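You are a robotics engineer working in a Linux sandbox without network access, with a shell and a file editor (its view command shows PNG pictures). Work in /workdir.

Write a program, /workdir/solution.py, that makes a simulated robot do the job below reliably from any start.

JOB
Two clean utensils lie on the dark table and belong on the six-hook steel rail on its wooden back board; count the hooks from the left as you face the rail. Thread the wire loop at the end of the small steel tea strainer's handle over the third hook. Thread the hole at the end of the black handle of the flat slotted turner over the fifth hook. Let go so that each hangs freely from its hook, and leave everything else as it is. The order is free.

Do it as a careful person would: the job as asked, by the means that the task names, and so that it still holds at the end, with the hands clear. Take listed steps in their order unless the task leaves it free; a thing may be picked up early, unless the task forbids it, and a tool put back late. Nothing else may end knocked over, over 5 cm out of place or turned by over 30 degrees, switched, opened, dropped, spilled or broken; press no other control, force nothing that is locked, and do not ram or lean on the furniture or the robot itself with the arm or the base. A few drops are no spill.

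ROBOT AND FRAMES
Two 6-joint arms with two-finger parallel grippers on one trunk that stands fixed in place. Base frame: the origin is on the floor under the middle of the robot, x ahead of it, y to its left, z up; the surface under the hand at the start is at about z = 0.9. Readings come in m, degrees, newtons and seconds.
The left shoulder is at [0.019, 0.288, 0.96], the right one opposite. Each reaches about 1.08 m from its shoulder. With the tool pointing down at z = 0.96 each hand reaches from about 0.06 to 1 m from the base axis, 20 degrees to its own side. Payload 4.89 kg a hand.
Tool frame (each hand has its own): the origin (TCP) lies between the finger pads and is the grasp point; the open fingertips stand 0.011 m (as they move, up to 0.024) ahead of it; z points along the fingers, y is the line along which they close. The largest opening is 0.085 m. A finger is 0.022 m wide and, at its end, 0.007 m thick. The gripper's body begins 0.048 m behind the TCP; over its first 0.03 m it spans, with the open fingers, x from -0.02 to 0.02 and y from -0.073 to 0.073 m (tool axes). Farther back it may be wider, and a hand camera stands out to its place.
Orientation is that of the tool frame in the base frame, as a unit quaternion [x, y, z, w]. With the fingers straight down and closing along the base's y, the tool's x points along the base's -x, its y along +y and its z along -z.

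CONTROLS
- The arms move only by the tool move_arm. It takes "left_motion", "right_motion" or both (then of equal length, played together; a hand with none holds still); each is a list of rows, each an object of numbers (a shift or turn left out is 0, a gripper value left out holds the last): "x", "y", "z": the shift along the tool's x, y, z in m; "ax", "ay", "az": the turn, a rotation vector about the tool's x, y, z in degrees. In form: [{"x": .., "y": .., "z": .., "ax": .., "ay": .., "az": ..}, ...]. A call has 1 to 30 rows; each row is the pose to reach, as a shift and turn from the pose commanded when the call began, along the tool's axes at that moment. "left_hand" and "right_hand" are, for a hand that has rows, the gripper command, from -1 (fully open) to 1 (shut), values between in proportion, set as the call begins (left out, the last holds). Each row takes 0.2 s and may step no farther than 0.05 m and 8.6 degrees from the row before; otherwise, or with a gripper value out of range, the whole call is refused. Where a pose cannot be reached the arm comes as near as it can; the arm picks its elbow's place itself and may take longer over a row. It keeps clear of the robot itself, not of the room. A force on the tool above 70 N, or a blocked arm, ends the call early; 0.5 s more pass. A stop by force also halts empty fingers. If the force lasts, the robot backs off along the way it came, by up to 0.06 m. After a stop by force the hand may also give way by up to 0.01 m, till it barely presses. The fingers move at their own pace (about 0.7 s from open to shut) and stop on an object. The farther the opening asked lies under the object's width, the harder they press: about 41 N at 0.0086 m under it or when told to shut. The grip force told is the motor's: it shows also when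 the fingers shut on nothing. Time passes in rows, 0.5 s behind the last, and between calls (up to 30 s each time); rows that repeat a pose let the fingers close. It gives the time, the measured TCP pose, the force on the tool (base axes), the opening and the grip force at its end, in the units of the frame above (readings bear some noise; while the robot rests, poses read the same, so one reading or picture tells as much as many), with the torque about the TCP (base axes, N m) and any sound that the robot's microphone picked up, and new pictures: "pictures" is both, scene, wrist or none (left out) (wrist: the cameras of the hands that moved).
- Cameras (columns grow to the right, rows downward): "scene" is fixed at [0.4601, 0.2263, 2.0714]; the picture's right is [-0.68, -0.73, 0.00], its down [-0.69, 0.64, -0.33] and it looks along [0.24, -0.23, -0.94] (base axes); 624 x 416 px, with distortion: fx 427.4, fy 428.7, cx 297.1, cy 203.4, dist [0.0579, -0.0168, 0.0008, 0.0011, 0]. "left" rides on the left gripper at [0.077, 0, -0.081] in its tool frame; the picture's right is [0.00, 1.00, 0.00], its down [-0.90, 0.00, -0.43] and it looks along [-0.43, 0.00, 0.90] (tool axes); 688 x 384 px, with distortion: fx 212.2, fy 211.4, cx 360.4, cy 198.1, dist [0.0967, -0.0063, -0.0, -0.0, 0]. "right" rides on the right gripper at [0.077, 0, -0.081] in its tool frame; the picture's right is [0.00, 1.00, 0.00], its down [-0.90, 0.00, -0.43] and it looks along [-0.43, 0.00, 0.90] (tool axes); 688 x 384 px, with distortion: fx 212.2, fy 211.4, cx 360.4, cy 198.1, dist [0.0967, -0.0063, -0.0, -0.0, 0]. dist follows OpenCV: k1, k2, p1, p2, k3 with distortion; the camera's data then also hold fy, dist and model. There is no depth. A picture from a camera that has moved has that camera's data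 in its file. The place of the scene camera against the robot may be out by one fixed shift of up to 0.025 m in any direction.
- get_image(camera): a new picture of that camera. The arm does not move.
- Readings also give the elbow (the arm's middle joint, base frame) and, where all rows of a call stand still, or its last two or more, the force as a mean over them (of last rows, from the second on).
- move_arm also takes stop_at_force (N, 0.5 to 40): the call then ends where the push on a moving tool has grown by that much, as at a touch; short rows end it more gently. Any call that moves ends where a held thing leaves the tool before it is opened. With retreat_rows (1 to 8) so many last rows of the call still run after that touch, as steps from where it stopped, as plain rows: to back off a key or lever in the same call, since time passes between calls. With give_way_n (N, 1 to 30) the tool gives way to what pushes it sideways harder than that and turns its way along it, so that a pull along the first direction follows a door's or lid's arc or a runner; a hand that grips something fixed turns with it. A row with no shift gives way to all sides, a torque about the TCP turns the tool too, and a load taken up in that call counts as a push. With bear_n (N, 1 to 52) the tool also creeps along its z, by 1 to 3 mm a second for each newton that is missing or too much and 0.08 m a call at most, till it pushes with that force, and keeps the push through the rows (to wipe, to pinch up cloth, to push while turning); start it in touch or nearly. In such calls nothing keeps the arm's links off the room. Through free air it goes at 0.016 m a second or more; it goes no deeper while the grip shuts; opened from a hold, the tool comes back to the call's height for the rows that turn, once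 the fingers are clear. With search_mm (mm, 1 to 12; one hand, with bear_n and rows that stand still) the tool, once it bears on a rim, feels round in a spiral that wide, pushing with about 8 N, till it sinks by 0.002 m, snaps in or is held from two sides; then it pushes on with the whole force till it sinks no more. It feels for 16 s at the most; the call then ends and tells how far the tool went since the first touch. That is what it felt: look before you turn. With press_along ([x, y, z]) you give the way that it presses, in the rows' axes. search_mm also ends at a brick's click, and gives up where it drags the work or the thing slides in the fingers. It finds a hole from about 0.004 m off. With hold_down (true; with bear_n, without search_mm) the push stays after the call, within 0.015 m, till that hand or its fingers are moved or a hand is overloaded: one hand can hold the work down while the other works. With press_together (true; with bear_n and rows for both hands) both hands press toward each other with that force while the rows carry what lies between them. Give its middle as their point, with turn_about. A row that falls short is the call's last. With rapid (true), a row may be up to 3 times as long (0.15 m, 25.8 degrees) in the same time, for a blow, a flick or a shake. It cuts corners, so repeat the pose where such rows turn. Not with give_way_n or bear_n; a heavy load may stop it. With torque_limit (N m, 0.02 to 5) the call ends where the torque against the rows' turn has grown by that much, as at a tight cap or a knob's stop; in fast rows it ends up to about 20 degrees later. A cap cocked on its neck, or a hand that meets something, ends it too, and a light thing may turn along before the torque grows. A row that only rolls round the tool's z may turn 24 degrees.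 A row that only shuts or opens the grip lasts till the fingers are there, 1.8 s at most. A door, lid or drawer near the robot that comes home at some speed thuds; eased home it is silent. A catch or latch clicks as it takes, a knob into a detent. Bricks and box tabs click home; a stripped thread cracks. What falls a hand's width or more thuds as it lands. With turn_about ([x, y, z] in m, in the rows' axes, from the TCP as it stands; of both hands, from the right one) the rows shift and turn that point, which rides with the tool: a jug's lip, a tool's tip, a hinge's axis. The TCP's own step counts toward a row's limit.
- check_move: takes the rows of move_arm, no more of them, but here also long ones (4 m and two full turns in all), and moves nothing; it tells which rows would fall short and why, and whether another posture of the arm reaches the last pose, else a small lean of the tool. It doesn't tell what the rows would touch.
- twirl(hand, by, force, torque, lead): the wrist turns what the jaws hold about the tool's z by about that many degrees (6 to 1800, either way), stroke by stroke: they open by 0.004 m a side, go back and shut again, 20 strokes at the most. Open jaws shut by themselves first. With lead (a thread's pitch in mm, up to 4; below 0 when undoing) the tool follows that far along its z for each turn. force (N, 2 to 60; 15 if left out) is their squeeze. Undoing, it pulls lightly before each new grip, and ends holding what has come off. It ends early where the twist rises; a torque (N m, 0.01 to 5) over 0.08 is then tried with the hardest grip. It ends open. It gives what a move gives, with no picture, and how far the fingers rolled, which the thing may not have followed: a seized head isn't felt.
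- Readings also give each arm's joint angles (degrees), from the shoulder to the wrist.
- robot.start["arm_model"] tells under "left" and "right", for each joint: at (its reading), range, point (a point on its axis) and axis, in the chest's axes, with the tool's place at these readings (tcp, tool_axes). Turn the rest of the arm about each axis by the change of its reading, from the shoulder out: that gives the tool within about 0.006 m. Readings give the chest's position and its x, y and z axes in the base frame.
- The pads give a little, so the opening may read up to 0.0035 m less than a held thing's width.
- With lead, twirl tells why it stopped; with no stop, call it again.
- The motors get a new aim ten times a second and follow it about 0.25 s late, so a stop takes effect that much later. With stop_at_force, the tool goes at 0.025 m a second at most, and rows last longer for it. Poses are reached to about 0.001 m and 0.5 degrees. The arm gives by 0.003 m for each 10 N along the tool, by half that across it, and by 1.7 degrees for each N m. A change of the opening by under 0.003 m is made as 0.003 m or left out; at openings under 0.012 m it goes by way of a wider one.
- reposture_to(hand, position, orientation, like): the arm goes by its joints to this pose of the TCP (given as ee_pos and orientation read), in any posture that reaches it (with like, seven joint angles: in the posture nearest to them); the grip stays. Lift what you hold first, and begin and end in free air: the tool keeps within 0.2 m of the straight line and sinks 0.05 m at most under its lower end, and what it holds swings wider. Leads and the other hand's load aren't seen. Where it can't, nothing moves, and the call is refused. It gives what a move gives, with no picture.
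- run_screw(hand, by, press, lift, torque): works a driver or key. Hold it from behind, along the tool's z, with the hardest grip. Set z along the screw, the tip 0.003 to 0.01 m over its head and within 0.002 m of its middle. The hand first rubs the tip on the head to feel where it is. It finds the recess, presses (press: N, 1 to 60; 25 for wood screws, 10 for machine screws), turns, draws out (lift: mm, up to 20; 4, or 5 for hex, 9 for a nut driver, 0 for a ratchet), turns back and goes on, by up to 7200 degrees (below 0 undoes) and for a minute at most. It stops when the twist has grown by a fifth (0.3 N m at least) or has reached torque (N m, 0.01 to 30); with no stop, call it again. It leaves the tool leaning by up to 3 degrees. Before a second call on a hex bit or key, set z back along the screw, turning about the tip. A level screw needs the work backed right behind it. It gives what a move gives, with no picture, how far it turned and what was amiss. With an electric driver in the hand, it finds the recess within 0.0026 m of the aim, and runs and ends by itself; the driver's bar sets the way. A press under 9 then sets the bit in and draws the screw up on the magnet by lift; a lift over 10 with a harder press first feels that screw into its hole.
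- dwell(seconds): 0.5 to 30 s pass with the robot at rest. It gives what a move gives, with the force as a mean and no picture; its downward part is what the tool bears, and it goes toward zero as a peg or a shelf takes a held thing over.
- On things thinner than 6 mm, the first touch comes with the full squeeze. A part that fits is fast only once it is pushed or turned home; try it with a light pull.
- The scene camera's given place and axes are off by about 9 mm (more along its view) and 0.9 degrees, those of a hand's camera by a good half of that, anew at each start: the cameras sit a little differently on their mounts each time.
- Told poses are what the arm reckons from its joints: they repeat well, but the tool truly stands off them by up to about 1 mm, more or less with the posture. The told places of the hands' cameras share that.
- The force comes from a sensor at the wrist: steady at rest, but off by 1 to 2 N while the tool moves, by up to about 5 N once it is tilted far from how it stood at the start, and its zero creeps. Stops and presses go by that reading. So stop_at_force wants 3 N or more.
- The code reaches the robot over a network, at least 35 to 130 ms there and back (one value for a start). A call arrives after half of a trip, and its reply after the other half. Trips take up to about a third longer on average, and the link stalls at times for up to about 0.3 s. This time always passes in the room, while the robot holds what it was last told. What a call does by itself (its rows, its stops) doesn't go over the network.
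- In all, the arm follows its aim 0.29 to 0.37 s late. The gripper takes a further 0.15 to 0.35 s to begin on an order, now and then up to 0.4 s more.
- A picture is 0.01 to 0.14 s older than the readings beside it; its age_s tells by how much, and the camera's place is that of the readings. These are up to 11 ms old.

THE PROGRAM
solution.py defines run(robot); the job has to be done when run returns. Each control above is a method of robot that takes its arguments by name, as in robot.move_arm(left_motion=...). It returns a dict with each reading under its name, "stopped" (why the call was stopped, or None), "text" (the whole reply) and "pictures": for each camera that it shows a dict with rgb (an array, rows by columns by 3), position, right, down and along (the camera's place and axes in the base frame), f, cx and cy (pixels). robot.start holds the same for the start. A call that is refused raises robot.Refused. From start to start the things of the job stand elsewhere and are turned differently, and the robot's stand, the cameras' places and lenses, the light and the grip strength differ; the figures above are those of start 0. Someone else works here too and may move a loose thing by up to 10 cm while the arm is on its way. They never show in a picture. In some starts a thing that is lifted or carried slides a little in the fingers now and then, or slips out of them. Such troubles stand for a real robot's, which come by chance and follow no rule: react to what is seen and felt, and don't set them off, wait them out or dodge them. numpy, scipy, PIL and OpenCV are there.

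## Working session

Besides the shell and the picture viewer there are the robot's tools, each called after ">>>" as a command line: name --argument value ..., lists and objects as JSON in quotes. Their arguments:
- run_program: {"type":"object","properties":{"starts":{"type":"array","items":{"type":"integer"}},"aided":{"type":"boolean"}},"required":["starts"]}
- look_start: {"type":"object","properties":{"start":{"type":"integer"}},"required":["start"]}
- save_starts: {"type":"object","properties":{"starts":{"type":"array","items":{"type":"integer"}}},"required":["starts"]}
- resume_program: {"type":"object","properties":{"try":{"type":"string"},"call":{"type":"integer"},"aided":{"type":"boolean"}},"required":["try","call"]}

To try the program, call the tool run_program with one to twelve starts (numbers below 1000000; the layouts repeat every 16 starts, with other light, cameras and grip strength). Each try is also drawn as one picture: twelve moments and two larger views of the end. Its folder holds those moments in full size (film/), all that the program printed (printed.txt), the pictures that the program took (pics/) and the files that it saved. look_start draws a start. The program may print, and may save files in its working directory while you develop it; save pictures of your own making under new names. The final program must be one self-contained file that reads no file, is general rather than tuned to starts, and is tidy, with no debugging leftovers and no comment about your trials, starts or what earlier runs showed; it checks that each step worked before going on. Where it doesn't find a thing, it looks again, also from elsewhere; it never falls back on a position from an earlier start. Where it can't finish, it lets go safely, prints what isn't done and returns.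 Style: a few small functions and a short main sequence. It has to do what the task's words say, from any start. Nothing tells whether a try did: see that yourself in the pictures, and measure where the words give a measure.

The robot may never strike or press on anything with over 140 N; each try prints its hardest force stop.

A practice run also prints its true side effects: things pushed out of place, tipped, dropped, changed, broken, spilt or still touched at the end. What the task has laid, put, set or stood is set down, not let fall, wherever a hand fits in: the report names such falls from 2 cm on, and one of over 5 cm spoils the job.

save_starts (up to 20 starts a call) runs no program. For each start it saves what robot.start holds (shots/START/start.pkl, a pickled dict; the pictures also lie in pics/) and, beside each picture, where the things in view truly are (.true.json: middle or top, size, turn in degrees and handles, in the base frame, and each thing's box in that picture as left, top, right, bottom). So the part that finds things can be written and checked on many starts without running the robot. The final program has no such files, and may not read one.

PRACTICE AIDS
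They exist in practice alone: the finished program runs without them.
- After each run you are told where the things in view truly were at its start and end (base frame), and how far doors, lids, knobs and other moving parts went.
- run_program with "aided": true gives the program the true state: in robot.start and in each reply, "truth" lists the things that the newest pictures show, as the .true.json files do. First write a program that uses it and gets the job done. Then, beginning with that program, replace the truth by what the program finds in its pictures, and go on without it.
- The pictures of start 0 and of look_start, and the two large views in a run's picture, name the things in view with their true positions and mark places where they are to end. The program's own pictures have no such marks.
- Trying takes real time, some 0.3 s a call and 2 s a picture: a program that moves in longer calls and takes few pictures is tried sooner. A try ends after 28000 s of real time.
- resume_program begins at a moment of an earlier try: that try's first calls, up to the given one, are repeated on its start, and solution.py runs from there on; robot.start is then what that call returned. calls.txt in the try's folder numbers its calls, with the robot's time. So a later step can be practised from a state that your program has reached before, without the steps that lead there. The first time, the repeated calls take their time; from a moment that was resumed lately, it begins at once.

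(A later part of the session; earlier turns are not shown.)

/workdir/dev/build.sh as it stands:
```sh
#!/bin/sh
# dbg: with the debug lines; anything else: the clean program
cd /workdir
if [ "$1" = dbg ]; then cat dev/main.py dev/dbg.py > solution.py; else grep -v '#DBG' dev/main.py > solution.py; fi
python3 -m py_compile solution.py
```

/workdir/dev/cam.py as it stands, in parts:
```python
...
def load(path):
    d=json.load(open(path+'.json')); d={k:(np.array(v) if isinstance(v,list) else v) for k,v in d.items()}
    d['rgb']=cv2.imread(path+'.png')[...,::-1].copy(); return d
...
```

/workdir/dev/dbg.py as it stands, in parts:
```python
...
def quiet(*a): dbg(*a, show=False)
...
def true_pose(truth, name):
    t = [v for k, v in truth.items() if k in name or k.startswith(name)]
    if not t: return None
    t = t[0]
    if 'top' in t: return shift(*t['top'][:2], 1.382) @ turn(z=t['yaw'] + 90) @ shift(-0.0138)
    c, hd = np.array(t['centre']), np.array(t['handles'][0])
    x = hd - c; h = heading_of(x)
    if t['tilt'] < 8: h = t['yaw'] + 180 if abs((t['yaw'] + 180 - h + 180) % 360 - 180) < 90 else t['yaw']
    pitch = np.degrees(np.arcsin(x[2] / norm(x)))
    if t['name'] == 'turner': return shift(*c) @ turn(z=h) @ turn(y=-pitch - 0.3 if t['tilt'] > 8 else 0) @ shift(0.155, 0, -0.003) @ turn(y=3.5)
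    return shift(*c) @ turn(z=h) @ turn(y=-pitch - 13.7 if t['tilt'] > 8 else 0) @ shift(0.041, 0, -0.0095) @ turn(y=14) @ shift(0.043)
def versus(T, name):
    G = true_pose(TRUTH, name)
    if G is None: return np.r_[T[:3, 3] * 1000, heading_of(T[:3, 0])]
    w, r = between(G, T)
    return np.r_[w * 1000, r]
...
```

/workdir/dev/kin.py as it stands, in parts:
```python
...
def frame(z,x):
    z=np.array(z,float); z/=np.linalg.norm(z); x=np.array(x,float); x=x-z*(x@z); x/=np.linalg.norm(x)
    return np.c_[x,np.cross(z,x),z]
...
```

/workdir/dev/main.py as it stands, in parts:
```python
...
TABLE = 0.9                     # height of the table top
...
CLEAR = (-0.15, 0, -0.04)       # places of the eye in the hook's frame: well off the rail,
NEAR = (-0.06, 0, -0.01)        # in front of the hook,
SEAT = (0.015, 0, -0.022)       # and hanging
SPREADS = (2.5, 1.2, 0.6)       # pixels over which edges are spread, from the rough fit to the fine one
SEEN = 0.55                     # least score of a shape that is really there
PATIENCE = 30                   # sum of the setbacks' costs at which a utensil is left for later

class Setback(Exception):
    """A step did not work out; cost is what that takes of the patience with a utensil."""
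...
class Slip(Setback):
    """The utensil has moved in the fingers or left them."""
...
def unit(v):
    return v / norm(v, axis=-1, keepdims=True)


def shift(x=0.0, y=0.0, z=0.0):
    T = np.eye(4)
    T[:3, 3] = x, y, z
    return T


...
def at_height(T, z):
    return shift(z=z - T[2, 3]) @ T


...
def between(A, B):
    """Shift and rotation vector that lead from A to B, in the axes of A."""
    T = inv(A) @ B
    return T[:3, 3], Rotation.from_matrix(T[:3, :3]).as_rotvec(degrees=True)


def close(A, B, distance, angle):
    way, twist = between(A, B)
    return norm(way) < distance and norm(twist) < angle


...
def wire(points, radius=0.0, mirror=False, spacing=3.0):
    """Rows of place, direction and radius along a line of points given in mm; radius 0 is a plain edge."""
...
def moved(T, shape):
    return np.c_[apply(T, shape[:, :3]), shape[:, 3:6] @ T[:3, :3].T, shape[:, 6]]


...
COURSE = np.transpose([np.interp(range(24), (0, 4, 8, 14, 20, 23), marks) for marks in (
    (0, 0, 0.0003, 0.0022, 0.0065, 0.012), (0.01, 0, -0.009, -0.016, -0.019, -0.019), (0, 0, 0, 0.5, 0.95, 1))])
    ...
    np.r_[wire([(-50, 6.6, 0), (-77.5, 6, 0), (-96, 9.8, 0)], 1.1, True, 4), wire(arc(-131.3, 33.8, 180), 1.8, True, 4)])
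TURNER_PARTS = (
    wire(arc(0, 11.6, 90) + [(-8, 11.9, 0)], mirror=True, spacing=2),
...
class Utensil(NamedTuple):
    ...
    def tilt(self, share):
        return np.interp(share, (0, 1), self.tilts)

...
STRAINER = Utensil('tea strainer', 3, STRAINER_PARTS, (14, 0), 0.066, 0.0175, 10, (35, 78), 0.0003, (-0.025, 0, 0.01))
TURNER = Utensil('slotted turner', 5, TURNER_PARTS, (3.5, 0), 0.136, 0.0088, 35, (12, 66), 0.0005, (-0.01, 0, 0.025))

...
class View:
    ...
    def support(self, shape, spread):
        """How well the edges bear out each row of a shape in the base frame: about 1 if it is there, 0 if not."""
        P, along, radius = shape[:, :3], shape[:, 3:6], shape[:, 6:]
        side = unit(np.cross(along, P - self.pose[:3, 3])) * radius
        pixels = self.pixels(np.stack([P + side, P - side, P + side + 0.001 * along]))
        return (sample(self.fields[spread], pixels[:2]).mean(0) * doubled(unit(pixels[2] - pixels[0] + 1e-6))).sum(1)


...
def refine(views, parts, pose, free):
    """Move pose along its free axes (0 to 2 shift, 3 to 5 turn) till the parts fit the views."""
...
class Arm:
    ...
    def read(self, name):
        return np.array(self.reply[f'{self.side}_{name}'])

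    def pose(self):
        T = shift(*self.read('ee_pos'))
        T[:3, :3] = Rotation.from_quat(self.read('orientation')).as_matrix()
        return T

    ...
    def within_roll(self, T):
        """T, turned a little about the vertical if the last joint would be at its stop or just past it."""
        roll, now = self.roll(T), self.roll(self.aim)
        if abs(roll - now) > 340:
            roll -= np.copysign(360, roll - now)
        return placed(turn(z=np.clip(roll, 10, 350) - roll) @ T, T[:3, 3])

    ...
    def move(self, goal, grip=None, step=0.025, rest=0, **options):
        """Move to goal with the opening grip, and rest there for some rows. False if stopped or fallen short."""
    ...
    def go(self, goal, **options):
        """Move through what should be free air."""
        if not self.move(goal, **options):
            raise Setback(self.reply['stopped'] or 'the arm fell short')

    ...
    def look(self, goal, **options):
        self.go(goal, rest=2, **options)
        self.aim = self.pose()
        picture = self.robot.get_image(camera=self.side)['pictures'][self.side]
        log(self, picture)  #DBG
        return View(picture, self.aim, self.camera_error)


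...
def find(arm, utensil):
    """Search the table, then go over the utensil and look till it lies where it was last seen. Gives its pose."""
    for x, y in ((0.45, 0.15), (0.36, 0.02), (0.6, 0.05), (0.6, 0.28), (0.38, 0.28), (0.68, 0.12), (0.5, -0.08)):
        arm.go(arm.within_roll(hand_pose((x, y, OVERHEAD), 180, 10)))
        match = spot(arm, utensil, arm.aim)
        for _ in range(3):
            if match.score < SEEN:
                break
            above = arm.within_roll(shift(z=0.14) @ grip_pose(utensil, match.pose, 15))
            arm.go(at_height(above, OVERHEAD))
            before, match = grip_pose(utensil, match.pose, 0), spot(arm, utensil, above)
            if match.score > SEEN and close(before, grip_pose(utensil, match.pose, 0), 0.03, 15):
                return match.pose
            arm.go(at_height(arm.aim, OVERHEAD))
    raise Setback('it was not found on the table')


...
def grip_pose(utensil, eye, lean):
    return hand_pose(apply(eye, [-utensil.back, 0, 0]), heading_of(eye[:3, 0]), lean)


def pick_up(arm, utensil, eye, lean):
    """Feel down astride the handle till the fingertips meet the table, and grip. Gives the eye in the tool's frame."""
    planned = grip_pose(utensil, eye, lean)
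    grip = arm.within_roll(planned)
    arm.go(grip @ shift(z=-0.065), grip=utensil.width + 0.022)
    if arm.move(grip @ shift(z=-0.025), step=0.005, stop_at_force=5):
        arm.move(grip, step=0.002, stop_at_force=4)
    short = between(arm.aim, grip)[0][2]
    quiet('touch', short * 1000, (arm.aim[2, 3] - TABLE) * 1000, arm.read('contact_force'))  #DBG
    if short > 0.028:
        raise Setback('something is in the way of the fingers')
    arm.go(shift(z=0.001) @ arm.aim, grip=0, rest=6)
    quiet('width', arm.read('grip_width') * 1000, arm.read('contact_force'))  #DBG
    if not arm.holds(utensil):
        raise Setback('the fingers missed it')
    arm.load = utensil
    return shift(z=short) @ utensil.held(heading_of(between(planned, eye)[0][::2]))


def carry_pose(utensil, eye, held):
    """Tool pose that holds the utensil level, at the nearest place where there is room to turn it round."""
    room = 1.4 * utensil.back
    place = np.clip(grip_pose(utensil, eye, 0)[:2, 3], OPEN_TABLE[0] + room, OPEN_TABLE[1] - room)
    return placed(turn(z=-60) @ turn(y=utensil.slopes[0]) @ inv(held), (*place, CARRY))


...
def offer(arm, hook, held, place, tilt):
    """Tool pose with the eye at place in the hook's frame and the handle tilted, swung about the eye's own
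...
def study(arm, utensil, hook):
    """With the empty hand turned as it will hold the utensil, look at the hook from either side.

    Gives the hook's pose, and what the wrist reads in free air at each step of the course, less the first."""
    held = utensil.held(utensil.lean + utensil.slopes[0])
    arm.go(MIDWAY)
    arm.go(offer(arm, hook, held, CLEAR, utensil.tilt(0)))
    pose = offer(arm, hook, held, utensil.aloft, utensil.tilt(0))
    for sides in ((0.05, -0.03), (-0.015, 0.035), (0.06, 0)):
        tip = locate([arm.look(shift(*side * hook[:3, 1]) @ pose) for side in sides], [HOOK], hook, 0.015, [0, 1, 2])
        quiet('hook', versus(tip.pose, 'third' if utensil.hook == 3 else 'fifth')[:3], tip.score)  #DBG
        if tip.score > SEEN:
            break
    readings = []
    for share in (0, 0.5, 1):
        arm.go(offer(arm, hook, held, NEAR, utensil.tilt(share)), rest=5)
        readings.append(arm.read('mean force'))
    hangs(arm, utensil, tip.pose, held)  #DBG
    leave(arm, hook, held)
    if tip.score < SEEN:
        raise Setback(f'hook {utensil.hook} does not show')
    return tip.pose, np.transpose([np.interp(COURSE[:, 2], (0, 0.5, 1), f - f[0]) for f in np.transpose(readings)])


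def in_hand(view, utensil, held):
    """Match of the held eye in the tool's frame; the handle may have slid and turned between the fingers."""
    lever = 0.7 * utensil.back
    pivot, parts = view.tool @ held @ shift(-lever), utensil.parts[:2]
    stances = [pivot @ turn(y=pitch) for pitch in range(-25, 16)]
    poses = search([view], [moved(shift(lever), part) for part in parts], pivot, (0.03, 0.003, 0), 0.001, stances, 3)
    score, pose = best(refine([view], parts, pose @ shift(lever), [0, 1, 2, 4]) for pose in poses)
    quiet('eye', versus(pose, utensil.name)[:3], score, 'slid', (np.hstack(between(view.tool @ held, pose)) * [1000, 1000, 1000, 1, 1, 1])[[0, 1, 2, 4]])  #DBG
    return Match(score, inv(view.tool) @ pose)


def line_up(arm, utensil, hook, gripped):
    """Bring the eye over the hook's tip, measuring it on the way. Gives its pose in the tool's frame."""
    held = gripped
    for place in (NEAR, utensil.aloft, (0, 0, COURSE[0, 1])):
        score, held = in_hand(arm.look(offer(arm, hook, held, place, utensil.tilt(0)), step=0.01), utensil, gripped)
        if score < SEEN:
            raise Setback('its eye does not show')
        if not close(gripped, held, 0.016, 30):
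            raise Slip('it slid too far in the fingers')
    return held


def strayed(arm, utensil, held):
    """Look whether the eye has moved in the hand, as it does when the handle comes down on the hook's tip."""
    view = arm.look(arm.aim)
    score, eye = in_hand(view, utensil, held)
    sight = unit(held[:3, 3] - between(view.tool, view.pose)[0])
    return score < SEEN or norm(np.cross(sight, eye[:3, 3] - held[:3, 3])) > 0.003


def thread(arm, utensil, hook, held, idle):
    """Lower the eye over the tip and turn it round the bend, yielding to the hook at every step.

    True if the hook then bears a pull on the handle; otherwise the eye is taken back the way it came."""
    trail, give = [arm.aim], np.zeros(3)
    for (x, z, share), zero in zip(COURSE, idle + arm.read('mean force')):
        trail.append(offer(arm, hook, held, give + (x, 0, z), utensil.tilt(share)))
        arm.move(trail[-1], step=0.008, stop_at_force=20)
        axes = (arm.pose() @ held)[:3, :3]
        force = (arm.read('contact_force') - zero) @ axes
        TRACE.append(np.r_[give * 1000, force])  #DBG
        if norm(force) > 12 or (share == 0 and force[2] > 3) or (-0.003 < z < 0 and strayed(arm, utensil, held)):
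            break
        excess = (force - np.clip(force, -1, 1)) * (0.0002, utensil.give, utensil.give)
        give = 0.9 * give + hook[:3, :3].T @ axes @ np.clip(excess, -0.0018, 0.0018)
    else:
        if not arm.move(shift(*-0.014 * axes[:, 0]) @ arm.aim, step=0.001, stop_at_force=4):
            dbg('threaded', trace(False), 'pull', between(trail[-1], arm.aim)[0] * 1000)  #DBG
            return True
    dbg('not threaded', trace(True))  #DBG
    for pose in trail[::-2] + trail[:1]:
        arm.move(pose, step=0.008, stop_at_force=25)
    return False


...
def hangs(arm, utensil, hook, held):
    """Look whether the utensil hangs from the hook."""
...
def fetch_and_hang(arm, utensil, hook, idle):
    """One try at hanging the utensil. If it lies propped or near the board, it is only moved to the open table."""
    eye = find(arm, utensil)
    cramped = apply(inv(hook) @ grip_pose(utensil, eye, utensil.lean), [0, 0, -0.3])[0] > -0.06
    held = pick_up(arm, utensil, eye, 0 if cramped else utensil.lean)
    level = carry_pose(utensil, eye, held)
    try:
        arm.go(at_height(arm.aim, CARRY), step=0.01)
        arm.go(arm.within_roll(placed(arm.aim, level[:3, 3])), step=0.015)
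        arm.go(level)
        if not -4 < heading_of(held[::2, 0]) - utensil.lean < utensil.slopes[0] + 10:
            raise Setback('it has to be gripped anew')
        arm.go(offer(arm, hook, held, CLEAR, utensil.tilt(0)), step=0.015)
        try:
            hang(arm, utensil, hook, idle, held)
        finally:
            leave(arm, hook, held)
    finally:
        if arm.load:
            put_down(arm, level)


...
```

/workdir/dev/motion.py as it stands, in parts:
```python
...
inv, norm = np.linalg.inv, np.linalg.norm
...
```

View /workdir/view/a.png

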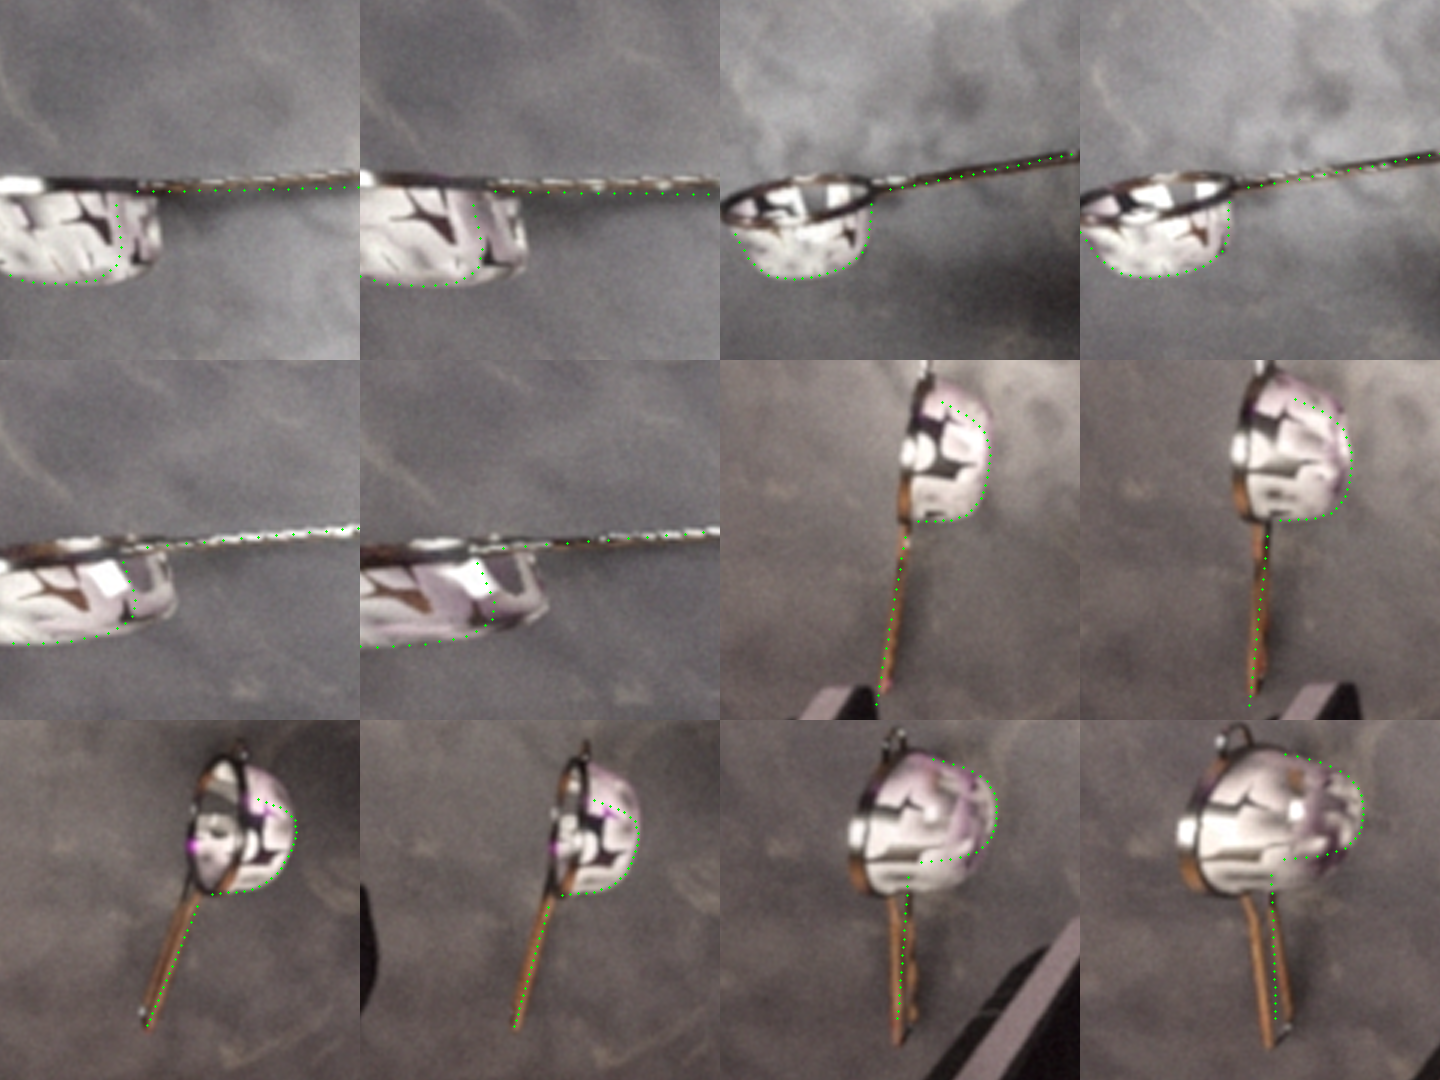

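```bash
cd /workdir/dev; python3 - <<'E'
s=open('main.py').read()
def rep(a,b):
    global s
    assert s.count(a)==1,(s.count(a),a)
    s=s.replace(a,b)
rep("NEAR = (-0.06, 0, -0.01)        #","NEAR = (-0.06, 0, 0)            #")
rep("SEEN = 0.55                     # least score of a shape that is really there\n",
    "SEEN, SURE = 0.55, 0.7          # scores from which a shape is likely there, and surely\n")
rep("TURNER_PARTS = (","""STRAINER_SIDE = (
    wire([(9, 0, 0), (-3, 0, 0)], 2.2), wire([(-3, 0, 0), (-97, 0, 0)], 2.2),
    wire([(-100, 4, 0), (-104, 20, 0), (-109, 28, 0), (-119, 33, 0), (-131, 34, 0)], spacing=2),
    wire([(-143, 33, 0), (-153, 28, 0), (-158, 20, 0), (-162, 4, 0)], spacing=2))
TURNER_PARTS = (""")
rep("TURNER = Utensil(","STRAINER_ON_SIDE = STRAINER._replace(parts=STRAINER_SIDE, slopes=(11, 11), back=0.131)\nTURNER = Utensil(")
rep('''    """Search the table, then go over the utensil and look till it lies where it was last seen. Gives its pose."""''',
    '''    """Search the table, then go over the utensil and look till it lies where it was last seen: its pose, or None."""''')
rep("            if match.score > SEEN and close(before","            if match.score > SURE and close(before")
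rep("    raise Setback('it was not found on the table')\n","    return None\n")
rep('''    arm.go(grip @ shift(z=-0.065), grip=utensil.width + 0.022)
    if arm.move(grip @ shift(z=-0.025), step=0.005, stop_at_force=5):
        arm.move(grip, step=0.002, stop_at_force=4)
''','''    arm.go(grip @ shift(z=-0.075), grip=utensil.width + 0.022)
    for gap in (0.055, 0.03):
        view = arm.look(grip @ shift(z=-gap), step=0.005, stop_at_force=6)
        score, seen = refine([view], [np.vstack(utensil.parts[:2])], eye, [0, 1, 2, 5])
        quiet('there', versus(seen, utensil.name), score, between(eye, seen)[0] * 1000, between(eye, seen)[1][2], *[view.support(moved(seen, p), 0.6).mean() for p in utensil.parts])  #DBG
        if score < SEEN or not close(eye, seen, 0.012, 8):
            raise Setback('it has been moved')
    arm.move(grip, step=0.002, stop_at_force=4)
''')
rep('''    if short > 0.028:
        raise Setback('something is in the way of the fingers')
''','')
rep('''def carry_pose(''','''def tip_over(arm):
    """If the strainer lies on its side, tip it onto its bottom with a stroke against the top of its rim."""
    eye = find(arm, STRAINER_ON_SIDE)
    if eye is not None:
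        rim, across = arm.within_roll(at_height(grip_pose(STRAINER_ON_SIDE, eye, 0), TABLE + 0.068)), unit(eye[:2, 1])
        arm.go(shift(*-0.035 * across, 0.06) @ rim, grip=0)
        for distance in (-0.035, 0.055):
            arm.go(shift(*distance * across) @ rim, step=0.005, stop_at_force=6)


def carry_pose(''')
rep("    hangs(arm, utensil, tip.pose, held)  #DBG\n","")
rep('''def in_hand(view, utensil, held):
    """Match of the held eye in the tool's frame; the handle may have slid and turned between the fingers."""''',
'''def in_hand(view, utensil, held, slide):
    """Match of the held eye in the tool's frame; the handle may have turned between the fingers and slid that far."""''')
rep("pivot, (0.03, 0.003, 0), 0.001","pivot, (slide, 0.003, 0), 0.001")
a=s.index('def line_up'); b=s.index('def strayed')
s=s[:a]+'''def line_up(arm, utensil, hook, gripped):
    """Measure the eye in front of the hook and bring it over the tip. Gives its pose in the tool's frame."""
    for place in (NEAR, CLEAR, np.mean([NEAR, CLEAR], 0)):
        view = arm.look(offer(arm, hook, gripped, place, utensil.tilt(0)), step=0.01)
        score, held = in_hand(view, utensil, gripped, 0.03)
        if score > SURE:
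            break
    if score < SEEN:
        raise Setback('its eye does not show')
    if not close(gripped, held, 0.016, 30):
        raise Slip('it slid too far in the fingers')
    for place in (NEAR, utensil.aloft, (0, 0, COURSE[0, 1])):
        arm.go(offer(arm, hook, held, place, utensil.tilt(0)), step=0.005, rest=2, stop_at_force=15)
    return held


'''+s[b:]
rep("    score, eye = in_hand(view, utensil, held)\n","    score, eye = in_hand(view, utensil, held, 0.012)\n")
rep("    return score < SEEN or norm(","    return score > SURE and norm(")
rep('''    """Look whether the eye has moved in the hand, as it does when the handle comes down on the hook's tip."""''',
    '''    """Look whether the eye has moved in the hand, by a slip or because the handle came down on the hook's tip."""''')
rep("    for (x, z, share), zero in zip(COURSE, idle + arm.read('mean force')):","    for index, ((x, z, share), zero) in enumerate(zip(COURSE, idle + arm.read('mean force'))):")
rep("(-0.003 < z < 0 and strayed(","(index in (0, 5) and strayed(")
rep('''    eye = find(arm, utensil)
    cramped''','''    eye = find(arm, utensil)
    if eye is None:
        if utensil is STRAINER:
            tip_over(arm)
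        raise Setback('it was not found lying flat on the table')
    cramped''')
open('main.py','w').write(s)
E
awk 'length>121 && !/#DBG/ {print FILENAME": "FNR": "length}' main.py; ./build.sh dbg; sed -n 40,50p ../runs/022_start1/calls.txt; python3 - <<'E'
import pickle
for r in ('022_start1','022_start11'):
    R=pickle.load(open(f'/workdir/runs/{r}/replies.pkl','rb'))
    print([(x['time'],x['tag']) for x in R if x['tag'] in('pick_up','hang_up')][:8])
E
```

```text
40 84.6 s move_arm
41 86.5 s move_arm
42 86.6 s get_image
43 88.4 s move_arm
44 88.5 s get_image
45 93.1 s move_arm
46 95.4 s move_arm
47 97.9 s move_arm
48 100.0 s move_arm
49 102.8 s move_arm
50 105.3 s move_arm
[(93.1, 'pick_up'), (95.4, 'pick_up'), (97.9, 'pick_up'), (100.0, 'pick_up'), (102.8, 'hang_up'), (105.3, 'hang_up'), (173.4, 'hang_up'), (174.4, 'hang_up')]
[(82.8, 'pick_up'), (85.1, 'pick_up'), (87.0, 'pick_up'), (89.1, 'pick_up'), (91.6, 'hang_up'), (94.1, 'hang_up'), (160.2, 'hang_up'), (161.1, 'hang_up')]
```

>>> run_program --starts '[1,11,7,10,13,15,5,14]' --aided true

```text
start 1: the program ran to its end; ended at 474 s after 255 calls; force stops 0; side effects: none; picture: runs/023_start1/film.png
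truly, at the start (base frame, m): tea strainer middle [0.294, -0.087, 0.924], turned -148.0 degrees; third utensil rail hook top [0.81, 0.154, 1.365], turned -87.0 degrees; turner middle [0.374, 0.282, 0.91], turned -45.0 degrees; fifth utensil rail hook top [0.821, -0.046, 1.365], turned -87.0 degrees; vinegar bottle cap middle [0.381, -0.35, 1.043], turned -79.0 degrees; topping jar clasp middle [0.771, -0.18, 1.621], turned to 0.0 degrees (shut 0.0, open 100.0)
truly, at the end (base frame, m): tea strainer middle [0.801, 0.154, 1.274], turned -2.0 degrees; third utensil rail hook top [0.81, 0.154, 1.365], turned -87.0 degrees; turner middle [0.824, -0.045, 1.206], turned 9.0 degrees; fifth utensil rail hook top [0.821, -0.046, 1.365], turned -87.0 degrees; dressing mixer head middle [0.686, -0.604, 1.22], slid to 0.0 (shut 0.0, open 0.128); oil bottle cap middle [0.387, -0.46, 1.063], turned -85.0 degrees; tomato middle [0.713, 0.146, 0.926]; tomato middle [0.707, 0.239, 0.926]; vinegar bottle cap middle [0.381, -0.35, 1.043], turned -79.0 degrees; tomato middle [0.719, 0.046, 0.926]; bread roll middle [0.595, 0.392, 0.923]; slotted spoon middle [0.805, 0.254, 1.207], turned 176.0 degrees; dressing mixer spindle middle [0.67, -0.605, 1.085], turned to 0.0 degrees (shut 0.0, open 360.0); vinaigrette pump knob middle [0.812, -0.347, 1.157], slid to -0.0 (shut 0.0, open 0.04); oil bottle middle [0.387, -0.46, 0.984], turned -85.0 degrees; whisk middle [0.801, 0.347, 1.222], turned 95.0 degrees
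truly, parts that move: topping jar clasp turns from 0 (shut) to 100 (open) degrees: 0 at the start, 0 to 0 on the way, 0 at the end; dressing mixer head slides from 0 (shut) to 128 (open) mm: 0 at the start, 0 to 0 on the way, 0 at the end; dressing mixer spindle turns from 0 (shut) to 360 (open) degrees: 0 at the start, 0 to 0 on the way, 0 at the end; vinaigrette pump knob slides from 0 (shut) to 40 (open) mm: -0 at the start, -0 to -0 on the way, -0 at the end; topping jar clasp turns from 0 (shut) to 100 (open) degrees: 0 at the start, 0 to 0 on the way, 0 at the end; topping jar clasp turns from 0 (shut) to 100 (open) degrees: 0 at the start, 0 to 0 on the way, 0 at the end; topping jar clasp turns from 0 (shut) to 100 (open) degrees: 0 at the start, 0 to 0 on the way, 0 at the end; topping jar lid turns from 0 (shut) to 125 (open) degrees: -0 at the start, -0 to -0 on the way, -0 at the end
Setback with the tea strainer: it slipped out of the fingers.
threaded 24 steps, entry maxF [3. 0.5 2.7]; maxF [3. 0.5 2.7] give [-0.1 0. 0. ] pull [-3.9 0.2 -1.1]
Setback with the slotted turner: it slipped out of the fingers.
Setback with the slotted turner: it slipped out of the fingers.
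Setback with the slotted turner: it slipped out of the fingers.
threaded 24 steps, entry maxF [0.5 0.5 0.3]; maxF [1.5 0.7 1.8] give [-0.1 -0. 0.2] pull [-0.7 0.6 -1.3]

start 11: the program ran to its end; ended at 480 s after 276 calls; force stops 0; side effects: none; picture: runs/023_start11/film.png
truly, at the start (base frame, m): tea strainer middle [0.39, -0.009, 0.924], turned -125.0 degrees; third utensil rail hook top [0.882, 0.07, 1.365], turned -97.0 degrees; turner middle [0.532, 0.306, 0.91], turned -83.0 degrees; fifth utensil rail hook top [0.859, -0.128, 1.365], turned -97.0 degrees; topping jar clasp middle [0.786, -0.252, 1.621], turned to 0.0 degrees (shut 0.0, open 100.0); topping jar clasp middle [0.807, -0.08, 1.621], turned to 0.0 degrees (shut 0.0, open 100.0); cress rusk middle [0.832, -0.255, 1.549], turned -142.0 degrees; cress rusk middle [0.832, -0.255, 1.566], turned 70.0 degrees; topping jar middle [0.832, -0.257, 1.581], turned -97.0 degrees; topping jar middle [0.853, -0.085, 1.581], turned -97.0 degrees; flax rusk middle [0.856, -0.083, 1.566], turned -44.0 degrees; cress rusk middle [0.833, -0.256, 1.583], turned 47.0 degrees; flax rusk middle [0.854, -0.086, 1.583], turned -166.0 degrees; topping jar lid middle [0.832, -0.257, 1.633], turned to -0.0 degrees (shut 0.0, open 125.0); topping jar lid middle [0.853, -0.085, 1.633], turned to -0.0 degrees (shut 0.0, open 125.0)
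truly, at the end (base frame, m): tea strainer middle [0.873, 0.072, 1.274], turned -10.0 degrees; third utensil rail hook top [0.882, 0.07, 1.365], turned -97.0 degrees; turner middle [0.862, -0.13, 1.206], turned -32.0 degrees; fifth utensil rail hook top [0.859, -0.128, 1.365], turned -97.0 degrees; dressing mixer head middle [0.631, -0.656, 1.22], slid to 0.0 (shut 0.0, open 0.128); oil bottle cap middle [0.361, -0.464, 1.063], turned -95.0 degrees; vinegar bottle cap middle [0.374, -0.354, 1.043], turned -89.0 degrees; bread roll middle [0.709, 0.342, 0.923]; vinaigrette pump knob middle [0.799, -0.423, 1.157], slid to -0.0 (shut 0.0, open 0.04); dressing mixer spindle middle [0.616, -0.654, 1.085], turned to 0.0 degrees (shut 0.0, open 360.0); tomato middle [0.784, 0.079, 0.926]; tomato middle [0.795, 0.172, 0.926]; chia rusk middle [0.814, -0.426, 1.549], turned 129.0 degrees; chia rusk middle [0.816, -0.427, 1.566], turned -110.0 degrees; topping jar middle [0.815, -0.426, 1.581], turned -97.0 degrees; tomato middle [0.773, -0.021, 0.926]
truly, parts that move: topping jar clasp turns from 0 (shut) to 100 (open) degrees: 0 at the start, 0 to 0 on the way, 0 at the end; topping jar clasp turns from 0 (shut) to 100 (open) degrees: 0 at the start, 0 to 0 on the way, 0 at the end; topping jar lid turns from 0 (shut) to 125 (open) degrees: -0 at the start, -0 to -0 on the way, -0 at the end; topping jar lid turns from 0 (shut) to 125 (open) degrees: -0 at the start, -0 to -0 on the way, -0 at the end; dressing mixer head slides from 0 (shut) to 128 (open) mm: 0 at the start, 0 to 0 on the way, 0 at the end; vinaigrette pump knob slides from 0 (shut) to 40 (open) mm: -0 at the start, -0 to -0 on the way, -0 at the end; dressing mixer spindle turns from 0 (shut) to 360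 (open) degrees: 0 at the start, 0 to 0 on the way, 0 at the end; topping jar clasp turns from 0 (shut) to 100 (open) degrees: 0 at the start, 0 to 0 on the way, 0 at the end
Setback with the tea strainer: it slipped out of the fingers.
Setback with the tea strainer: it slipped out of the fingers.
Setback with the tea strainer: it slipped out of the fingers.
not threaded 24 steps, entry maxF [7.6 1.4 2.9]; maxF [9.5 1.6 6.1] give [-3.6 -1.3 8.4]
threaded 24 steps, entry maxF [2.1 0.7 1.8]; maxF [2.1 1.3 1.8] give [-0.1 -0. 0. ] pull [-0.8 0. -1.1]
threaded 24 steps, entry maxF [0.7 0.7 0.7]; maxF [3.2 0.8 1. ] give [ 0.5 -0.2 0.6] pull [-0.5 -1.3 -1.3]

start 7: the program ran to its end; ended at 327 s after 186 calls; force stops 0; side effects: none; picture: runs/023_start7/film.png
truly, at the start (base frame, m): tea strainer middle [0.444, 0.114, 0.924], turned 77.0 degrees; third utensil rail hook top [0.869, 0.035, 1.365], turned -96.0 degrees; turner middle [0.568, 0.089, 0.91], turned 84.0 degrees; fifth utensil rail hook top [0.847, -0.164, 1.365], turned -96.0 degrees
truly, at the end (base frame, m): tea strainer middle [0.86, 0.036, 1.274], turned -11.0 degrees; third utensil rail hook top [0.869, 0.035, 1.365], turned -96.0 degrees; turner middle [0.85, -0.164, 1.206], turned -13.0 degrees; fifth utensil rail hook top [0.847, -0.164, 1.365], turned -96.0 degrees; oil bottle cap middle [0.35, -0.5, 1.063], turned -95.0 degrees; dressing mixer head middle [0.621, -0.692, 1.22], slid to 0.0 (shut 0.0, open 0.128); vinegar bottle cap middle [0.362, -0.391, 1.043], turned -89.0 degrees; bread roll middle [0.696, 0.306, 0.923]; vinaigrette pump knob middle [0.787, -0.459, 1.157], slid to -0.0 (shut 0.0, open 0.04); tomato middle [0.782, 0.136, 0.926]; tomato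 middle [0.772, 0.043, 0.926]; dressing mixer spindle middle [0.605, -0.69, 1.085], turned to 0.0 degrees (shut 0.0, open 360.0); slotted spoon middle [0.881, 0.134, 1.207], turned 166.0 degrees; tomato middle [0.761, -0.056, 0.926]; oil bottle middle [0.35, -0.5, 0.984], turned -95.0 degrees; vinegar bottle middle [0.362, -0.391, 0.974], turned -89.0 degrees
truly, parts that move: dressing mixer head slides from 0 (shut) to 128 (open) mm: 0 at the start, 0 to 0 on the way, 0 at the end; vinaigrette pump knob slides from 0 (shut) to 40 (open) mm: -0 at the start, -0 to -0 on the way, -0 at the end; dressing mixer spindle turns from 0 (shut) to 360 (open) degrees: 0 at the start, 0 to 0 on the way, 0 at the end; beet dressing pump knob slides from 0 (shut) to 40 (open) mm: -0 at the start, -0 to -0 on the way, -0 at the end; topping jar clasp turns from 0 (shut) to 100 (open) degrees: 0 at the start, 0 to 0 on the way, 0 at the end; topping jar lid turns from 0 (shut) to 125 (open) degrees: -0 at the start, -0 to -0 on the way, -0 at the end; topping jar clasp turns from 0 (shut) to 100 (open) degrees: 0 at the start, 0 to 0 on the way, 0 at the end; topping jar clasp turns from 0 (shut) to 100 (open) degrees: 0 at the start, 0 to 0 on the way, 0 at the end
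Setback with the tea strainer: it has been moved.
threaded 24 steps, entry maxF [0.9 0.7 0.4]; maxF [0.9 0.9 0.6] give [0. 0. 0.] pull [-4.6 0.2 -1.7]
threaded 24 steps, entry maxF [0.6 0.5 0.6]; maxF [1.6 0.8 1.4] give [-0. -0. 0.2] pull [-0.6 -0.5 -1.2]

start 10: the program ran to its end; ended at 326 s after 182 calls; force stops 0; side effects: none; picture: runs/023_start10/film.png
truly, at the start (base frame, m): tea strainer middle [0.426, -0.098, 0.924], turned -24.0 degrees; third utensil rail hook top [0.873, 0.091, 1.365], turned -96.0 degrees; turner middle [0.511, 0.19, 0.91], turned -76.0 degrees; fifth utensil rail hook top [0.853, -0.108, 1.365], turned -96.0 degrees
truly, at the end (base frame, m): tea strainer middle [0.866, 0.093, 1.273], turned -13.0 degrees; third utensil rail hook top [0.873, 0.091, 1.365], turned -96.0 degrees; turner middle [0.855, -0.108, 1.206], turned -5.0 degrees; fifth utensil rail hook top [0.853, -0.108, 1.365], turned -96.0 degrees; dressing mixer head middle [0.633, -0.638, 1.22], slid to 0.0 (shut 0.0, open 0.128); oil bottle cap middle [0.36, -0.45, 1.063], turned -94.0 degrees; vinegar bottle cap middle [0.371, -0.341, 1.043], turned -88.0 degrees; dressing mixer spindle middle [0.617, -0.637, 1.085], turned to 0.0 degrees (shut 0.0, open 360.0); tomato middle [0.775, 0.099, 0.926]; bread roll middle [0.696, 0.36, 0.923]; vinaigrette pump knob middle [0.797, -0.404, 1.157], slid to -0.0 (shut 0.0, open 0.04); tomato middle [0.784, 0.192, 0.926]; tomato middle [0.766, -0.001, 0.926]; chia rusk middle [0.812, -0.406, 1.549], turned 130.0 degrees; poppy rusk middle [0.791, -0.577, 1.549], turned -32.0 degrees; chia rusk middle [0.814, -0.407, 1.566], turned -109.0 degrees
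truly, parts that move: dressing mixer head slides from 0 (shut) to 128 (open) mm: 0 at the start, 0 to 0 on the way, 0 at the end; dressing mixer spindle turns from 0 (shut) to 360 (open) degrees: 0 at the start, 0 to 0 on the way, 0 at the end; vinaigrette pump knob slides from 0 (shut) to 40 (open) mm: -0 at the start, -0 to -0 on the way, -0 at the end; topping jar clasp turns from 0 (shut) to 100 (open) degrees: 0 at the start, 0 to 0 on the way, 0 at the end; topping jar clasp turns from 0 (shut) to 100 (open) degrees: 0 at the start, 0 to 0 on the way, 0 at the end; topping jar lid turns from 0 (shut) to 125 (open) degrees: -0 at the start, -0 to -0 on the way, -0 at the end; topping jar clasp turns from 0 (shut) to 100 (open) degrees: 0 at the start, 0 to 0 on the way, 0 at the end; topping jar clasp turns from 0 (shut) to 100 (open) degrees: 0 at the start, 0 to 0 on the way, 0 at the end
Setback with the tea strainer: it has been moved.
threaded 24 steps, entry maxF [1.3 0.3 1.8]; maxF [1.3 0.8 1.8] give [-0. 0. 0.] pull [-4.3 0.2 -1.7]
threaded 24 steps, entry maxF [0.4 0.3 0.4]; maxF [3.1 0.9 1.9] give [ 0.2 -0.2 0.7] pull [-0.3 0.2 -1.5]

start 13: the program ran to its end; ended at 748 s after 408 calls; force stops 0; side effects: none; picture: runs/023_start13/film.png
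truly, at the start (base frame, m): tea strainer middle [0.45, 0.115, 0.924], turned -91.0 degrees; third utensil rail hook top [0.841, 0.101, 1.365], turned -92.0 degrees; turner middle [0.587, 0.11, 0.91], turned -101.0 degrees; fifth utensil rail hook top [0.836, -0.099, 1.365], turned -92.0 degrees; topping jar clasp middle [0.78, -0.056, 1.621], turned to 0.0 degrees (shut 0.0, open 100.0)
truly, at the end (base frame, m): tea strainer middle [0.834, 0.101, 1.274], turned -6.0 degrees; third utensil rail hook top [0.841, 0.101, 1.365], turned -92.0 degrees; turner middle [0.838, -0.099, 1.206], turned -1.0 degrees; fifth utensil rail hook top [0.836, -0.099, 1.365], turned -92.0 degrees; dressing mixer head middle [0.654, -0.644, 1.22], slid to 0.0 (shut 0.0, open 0.128); oil bottle cap middle [0.368, -0.476, 1.063], turned -90.0 degrees; vinegar bottle cap middle [0.371, -0.366, 1.043], turned -84.0 degrees; bread roll middle [0.647, 0.357, 0.923]; tomato middle [0.744, 0.101, 0.926]; tomato middle [0.746, 0.195, 0.926]; tomato middle [0.741, 0.001, 0.926]; slotted spoon middle [0.845, 0.201, 1.207], turned 171.0 degrees; vinaigrette pump knob middle [0.801, -0.398, 1.157], slid to -0.0 (shut 0.0, open 0.04); dressing mixer spindle middle [0.638, -0.644, 1.085], turned to 0.0 degrees (shut 0.0, open 360.0); chia rusk middle [0.816, -0.4, 1.549], turned 134.0 degrees; topping jar clasp middle [0.771, -0.398, 1.621], turned to 0.0 degrees (shut 0.0, open 100.0)
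truly, parts that move: topping jar clasp turns from 0 (shut) to 100 (open) degrees: 0 at the start, 0 to 0 on the way, 0 at the end; dressing mixer head slides from 0 (shut) to 128 (open) mm: 0 at the start, 0 to 0 on the way, 0 at the end; dressing mixer spindle turns from 0 (shut) to 360 (open) degrees: 0 at the start, 0 to 0 on the way, 0 at the end; vinaigrette pump knob slides from 0 (shut) to 40 (open) mm: -0 at the start, -0 to -0 on the way, -0 at the end; topping jar clasp turns from 0 (shut) to 100 (open) degrees: 0 at the start, 0 to 0 on the way, 0 at the end; topping jar clasp turns from 0 (shut) to 100 (open) degrees: 0 at the start, 0 to 0 on the way, 0 at the end; topping jar lid turns from 0 (shut) to 125 (open) degrees: -0 at the start, -0 to -0 on the way, -0 at the end; topping jar clasp turns from 0 (shut) to 100 (open) degrees: 0 at the start, 0 to 0 on the way, 0 at the end
Setback with the tea strainer: it slipped out of the fingers.
not threaded 3 steps, entry maxF [0.7 0.3 3.3]; maxF [0.7 0.3 3.3] give [-0. 0. 0.]
not threaded 3 steps, entry maxF [1.4 0.6 3.7]; maxF [1.4 0.6 3.7] give [-0.3 0. 0.4]
threaded 24 steps, entry maxF [0.9 0.4 0.5]; maxF [0.9 0.6 0.9] give [0. 0. 0.] pull [-3.7 -0.2 -1.6]
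Setback with the slotted turner: it slipped out of the fingers.
Setback with the slotted turner: it slipped out of the fingers.
Setback with the slotted turner: it has been moved.
Setback with the slotted turner: it slipped out of the fingers.
Setback with the slotted turner: it slipped out of the fingers.
Setback with the slotted turner: it slipped out of the fingers.
Setback with the slotted turner: it slipped out of the fingers.
Setback with the slotted turner: it slipped out of the fingers.
threaded 24 steps, entry maxF [0.6 0.4 0.4]; maxF [2.1 0.8 0.9] give [ 0.1 -0. 0.2] pull [-0.5 -1.2 -1. ]

start 15: the program ran to its end; ended at 351 s after 198 calls; force stops 0; side effects: none; picture: runs/023_start15/film.png
truly, at the start (base frame, m): tea strainer middle [0.382, 0.132, 0.924], turned -59.0 degrees; third utensil rail hook top [0.878, 0.054, 1.365], turned -92.0 degrees; turner middle [0.604, 0.071, 0.91], turned -86.0 degrees; fifth utensil rail hook top [0.871, -0.146, 1.365], turned -92.0 degrees
truly, at the end (base frame, m): tea strainer middle [0.872, 0.054, 1.274], turned -6.0 degrees; third utensil rail hook top [0.878, 0.054, 1.365], turned -92.0 degrees; turner middle [0.871, -0.146, 1.206], turned -8.0 degrees; fifth utensil rail hook top [0.871, -0.146, 1.365], turned -92.0 degrees; oil bottle cap middle [0.401, -0.519, 1.063], turned -91.0 degrees; vinegar bottle cap middle [0.405, -0.409, 1.043], turned -84.0 degrees; bread roll middle [0.686, 0.311, 0.923]; dressing mixer head middle [0.685, -0.69, 1.22], slid to 0.0 (shut 0.0, open 0.128); tomato middle [0.784, 0.149, 0.926]; tomato middle [0.78, 0.055, 0.926]; vinegar bottle middle [0.405, -0.409, 0.974], turned -84.0 degrees; oil bottle middle [0.401, -0.519, 0.984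], turned -91.0 degrees; dressing jar lid middle [0.4, -0.279, 0.984], turned -101.0 degrees; vinaigrette pump knob middle [0.834, -0.445, 1.157], slid to -0.0 (shut 0.0, open 0.04); slotted spoon middle [0.883, 0.154, 1.207], turned 171.0 degrees; tomato middle [0.777, -0.045, 0.926]
truly, parts that move: dressing mixer head slides from 0 (shut) to 128 (open) mm: 0 at the start, 0 to 0 on the way, 0 at the end; vinaigrette pump knob slides from 0 (shut) to 40 (open) mm: -0 at the start, -0 to -0 on the way, -0 at the end; dressing mixer spindle turns from 0 (shut) to 360 (open) degrees: 0 at the start, 0 to 0 on the way, 0 at the end; beet dressing pump knob slides from 0 (shut) to 40 (open) mm: -0 at the start, -0 to -0 on the way, -0 at the end; topping jar clasp turns from 0 (shut) to 100 (open) degrees: 0 at the start, 0 to 0 on the way, 0 at the end; topping jar clasp turns from 0 (shut) to 100 (open) degrees: 0 at the start, 0 to 0 on the way, 0 at the end; topping jar lid turns from 0 (shut) to 125 (open) degrees: -0 at the start, -0 to -0 on the way, -0 at the end; topping jar clasp turns from 0 (shut) to 100 (open) degrees: 0 at the start, 0 to 0 on the way, 0 at the end
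threaded 24 steps, entry maxF [2.9 1.1 2.9]; maxF [2.9 1.2 2.9] give [-0.2 0. 0.1] pull [-0.4 0.1 -0. ]
Setback with the slotted turner: it slipped out of the fingers.
threaded 24 steps, entry maxF [1.2 0.5 1.8]; maxF [3.4 1. 1.8] give [ 0.6 -0.4 0.8] pull [-0.8 -1.1 -0.8]

start 5: the simulator could not run this start; take another

start 14: the simulator could not run this start; take another
```

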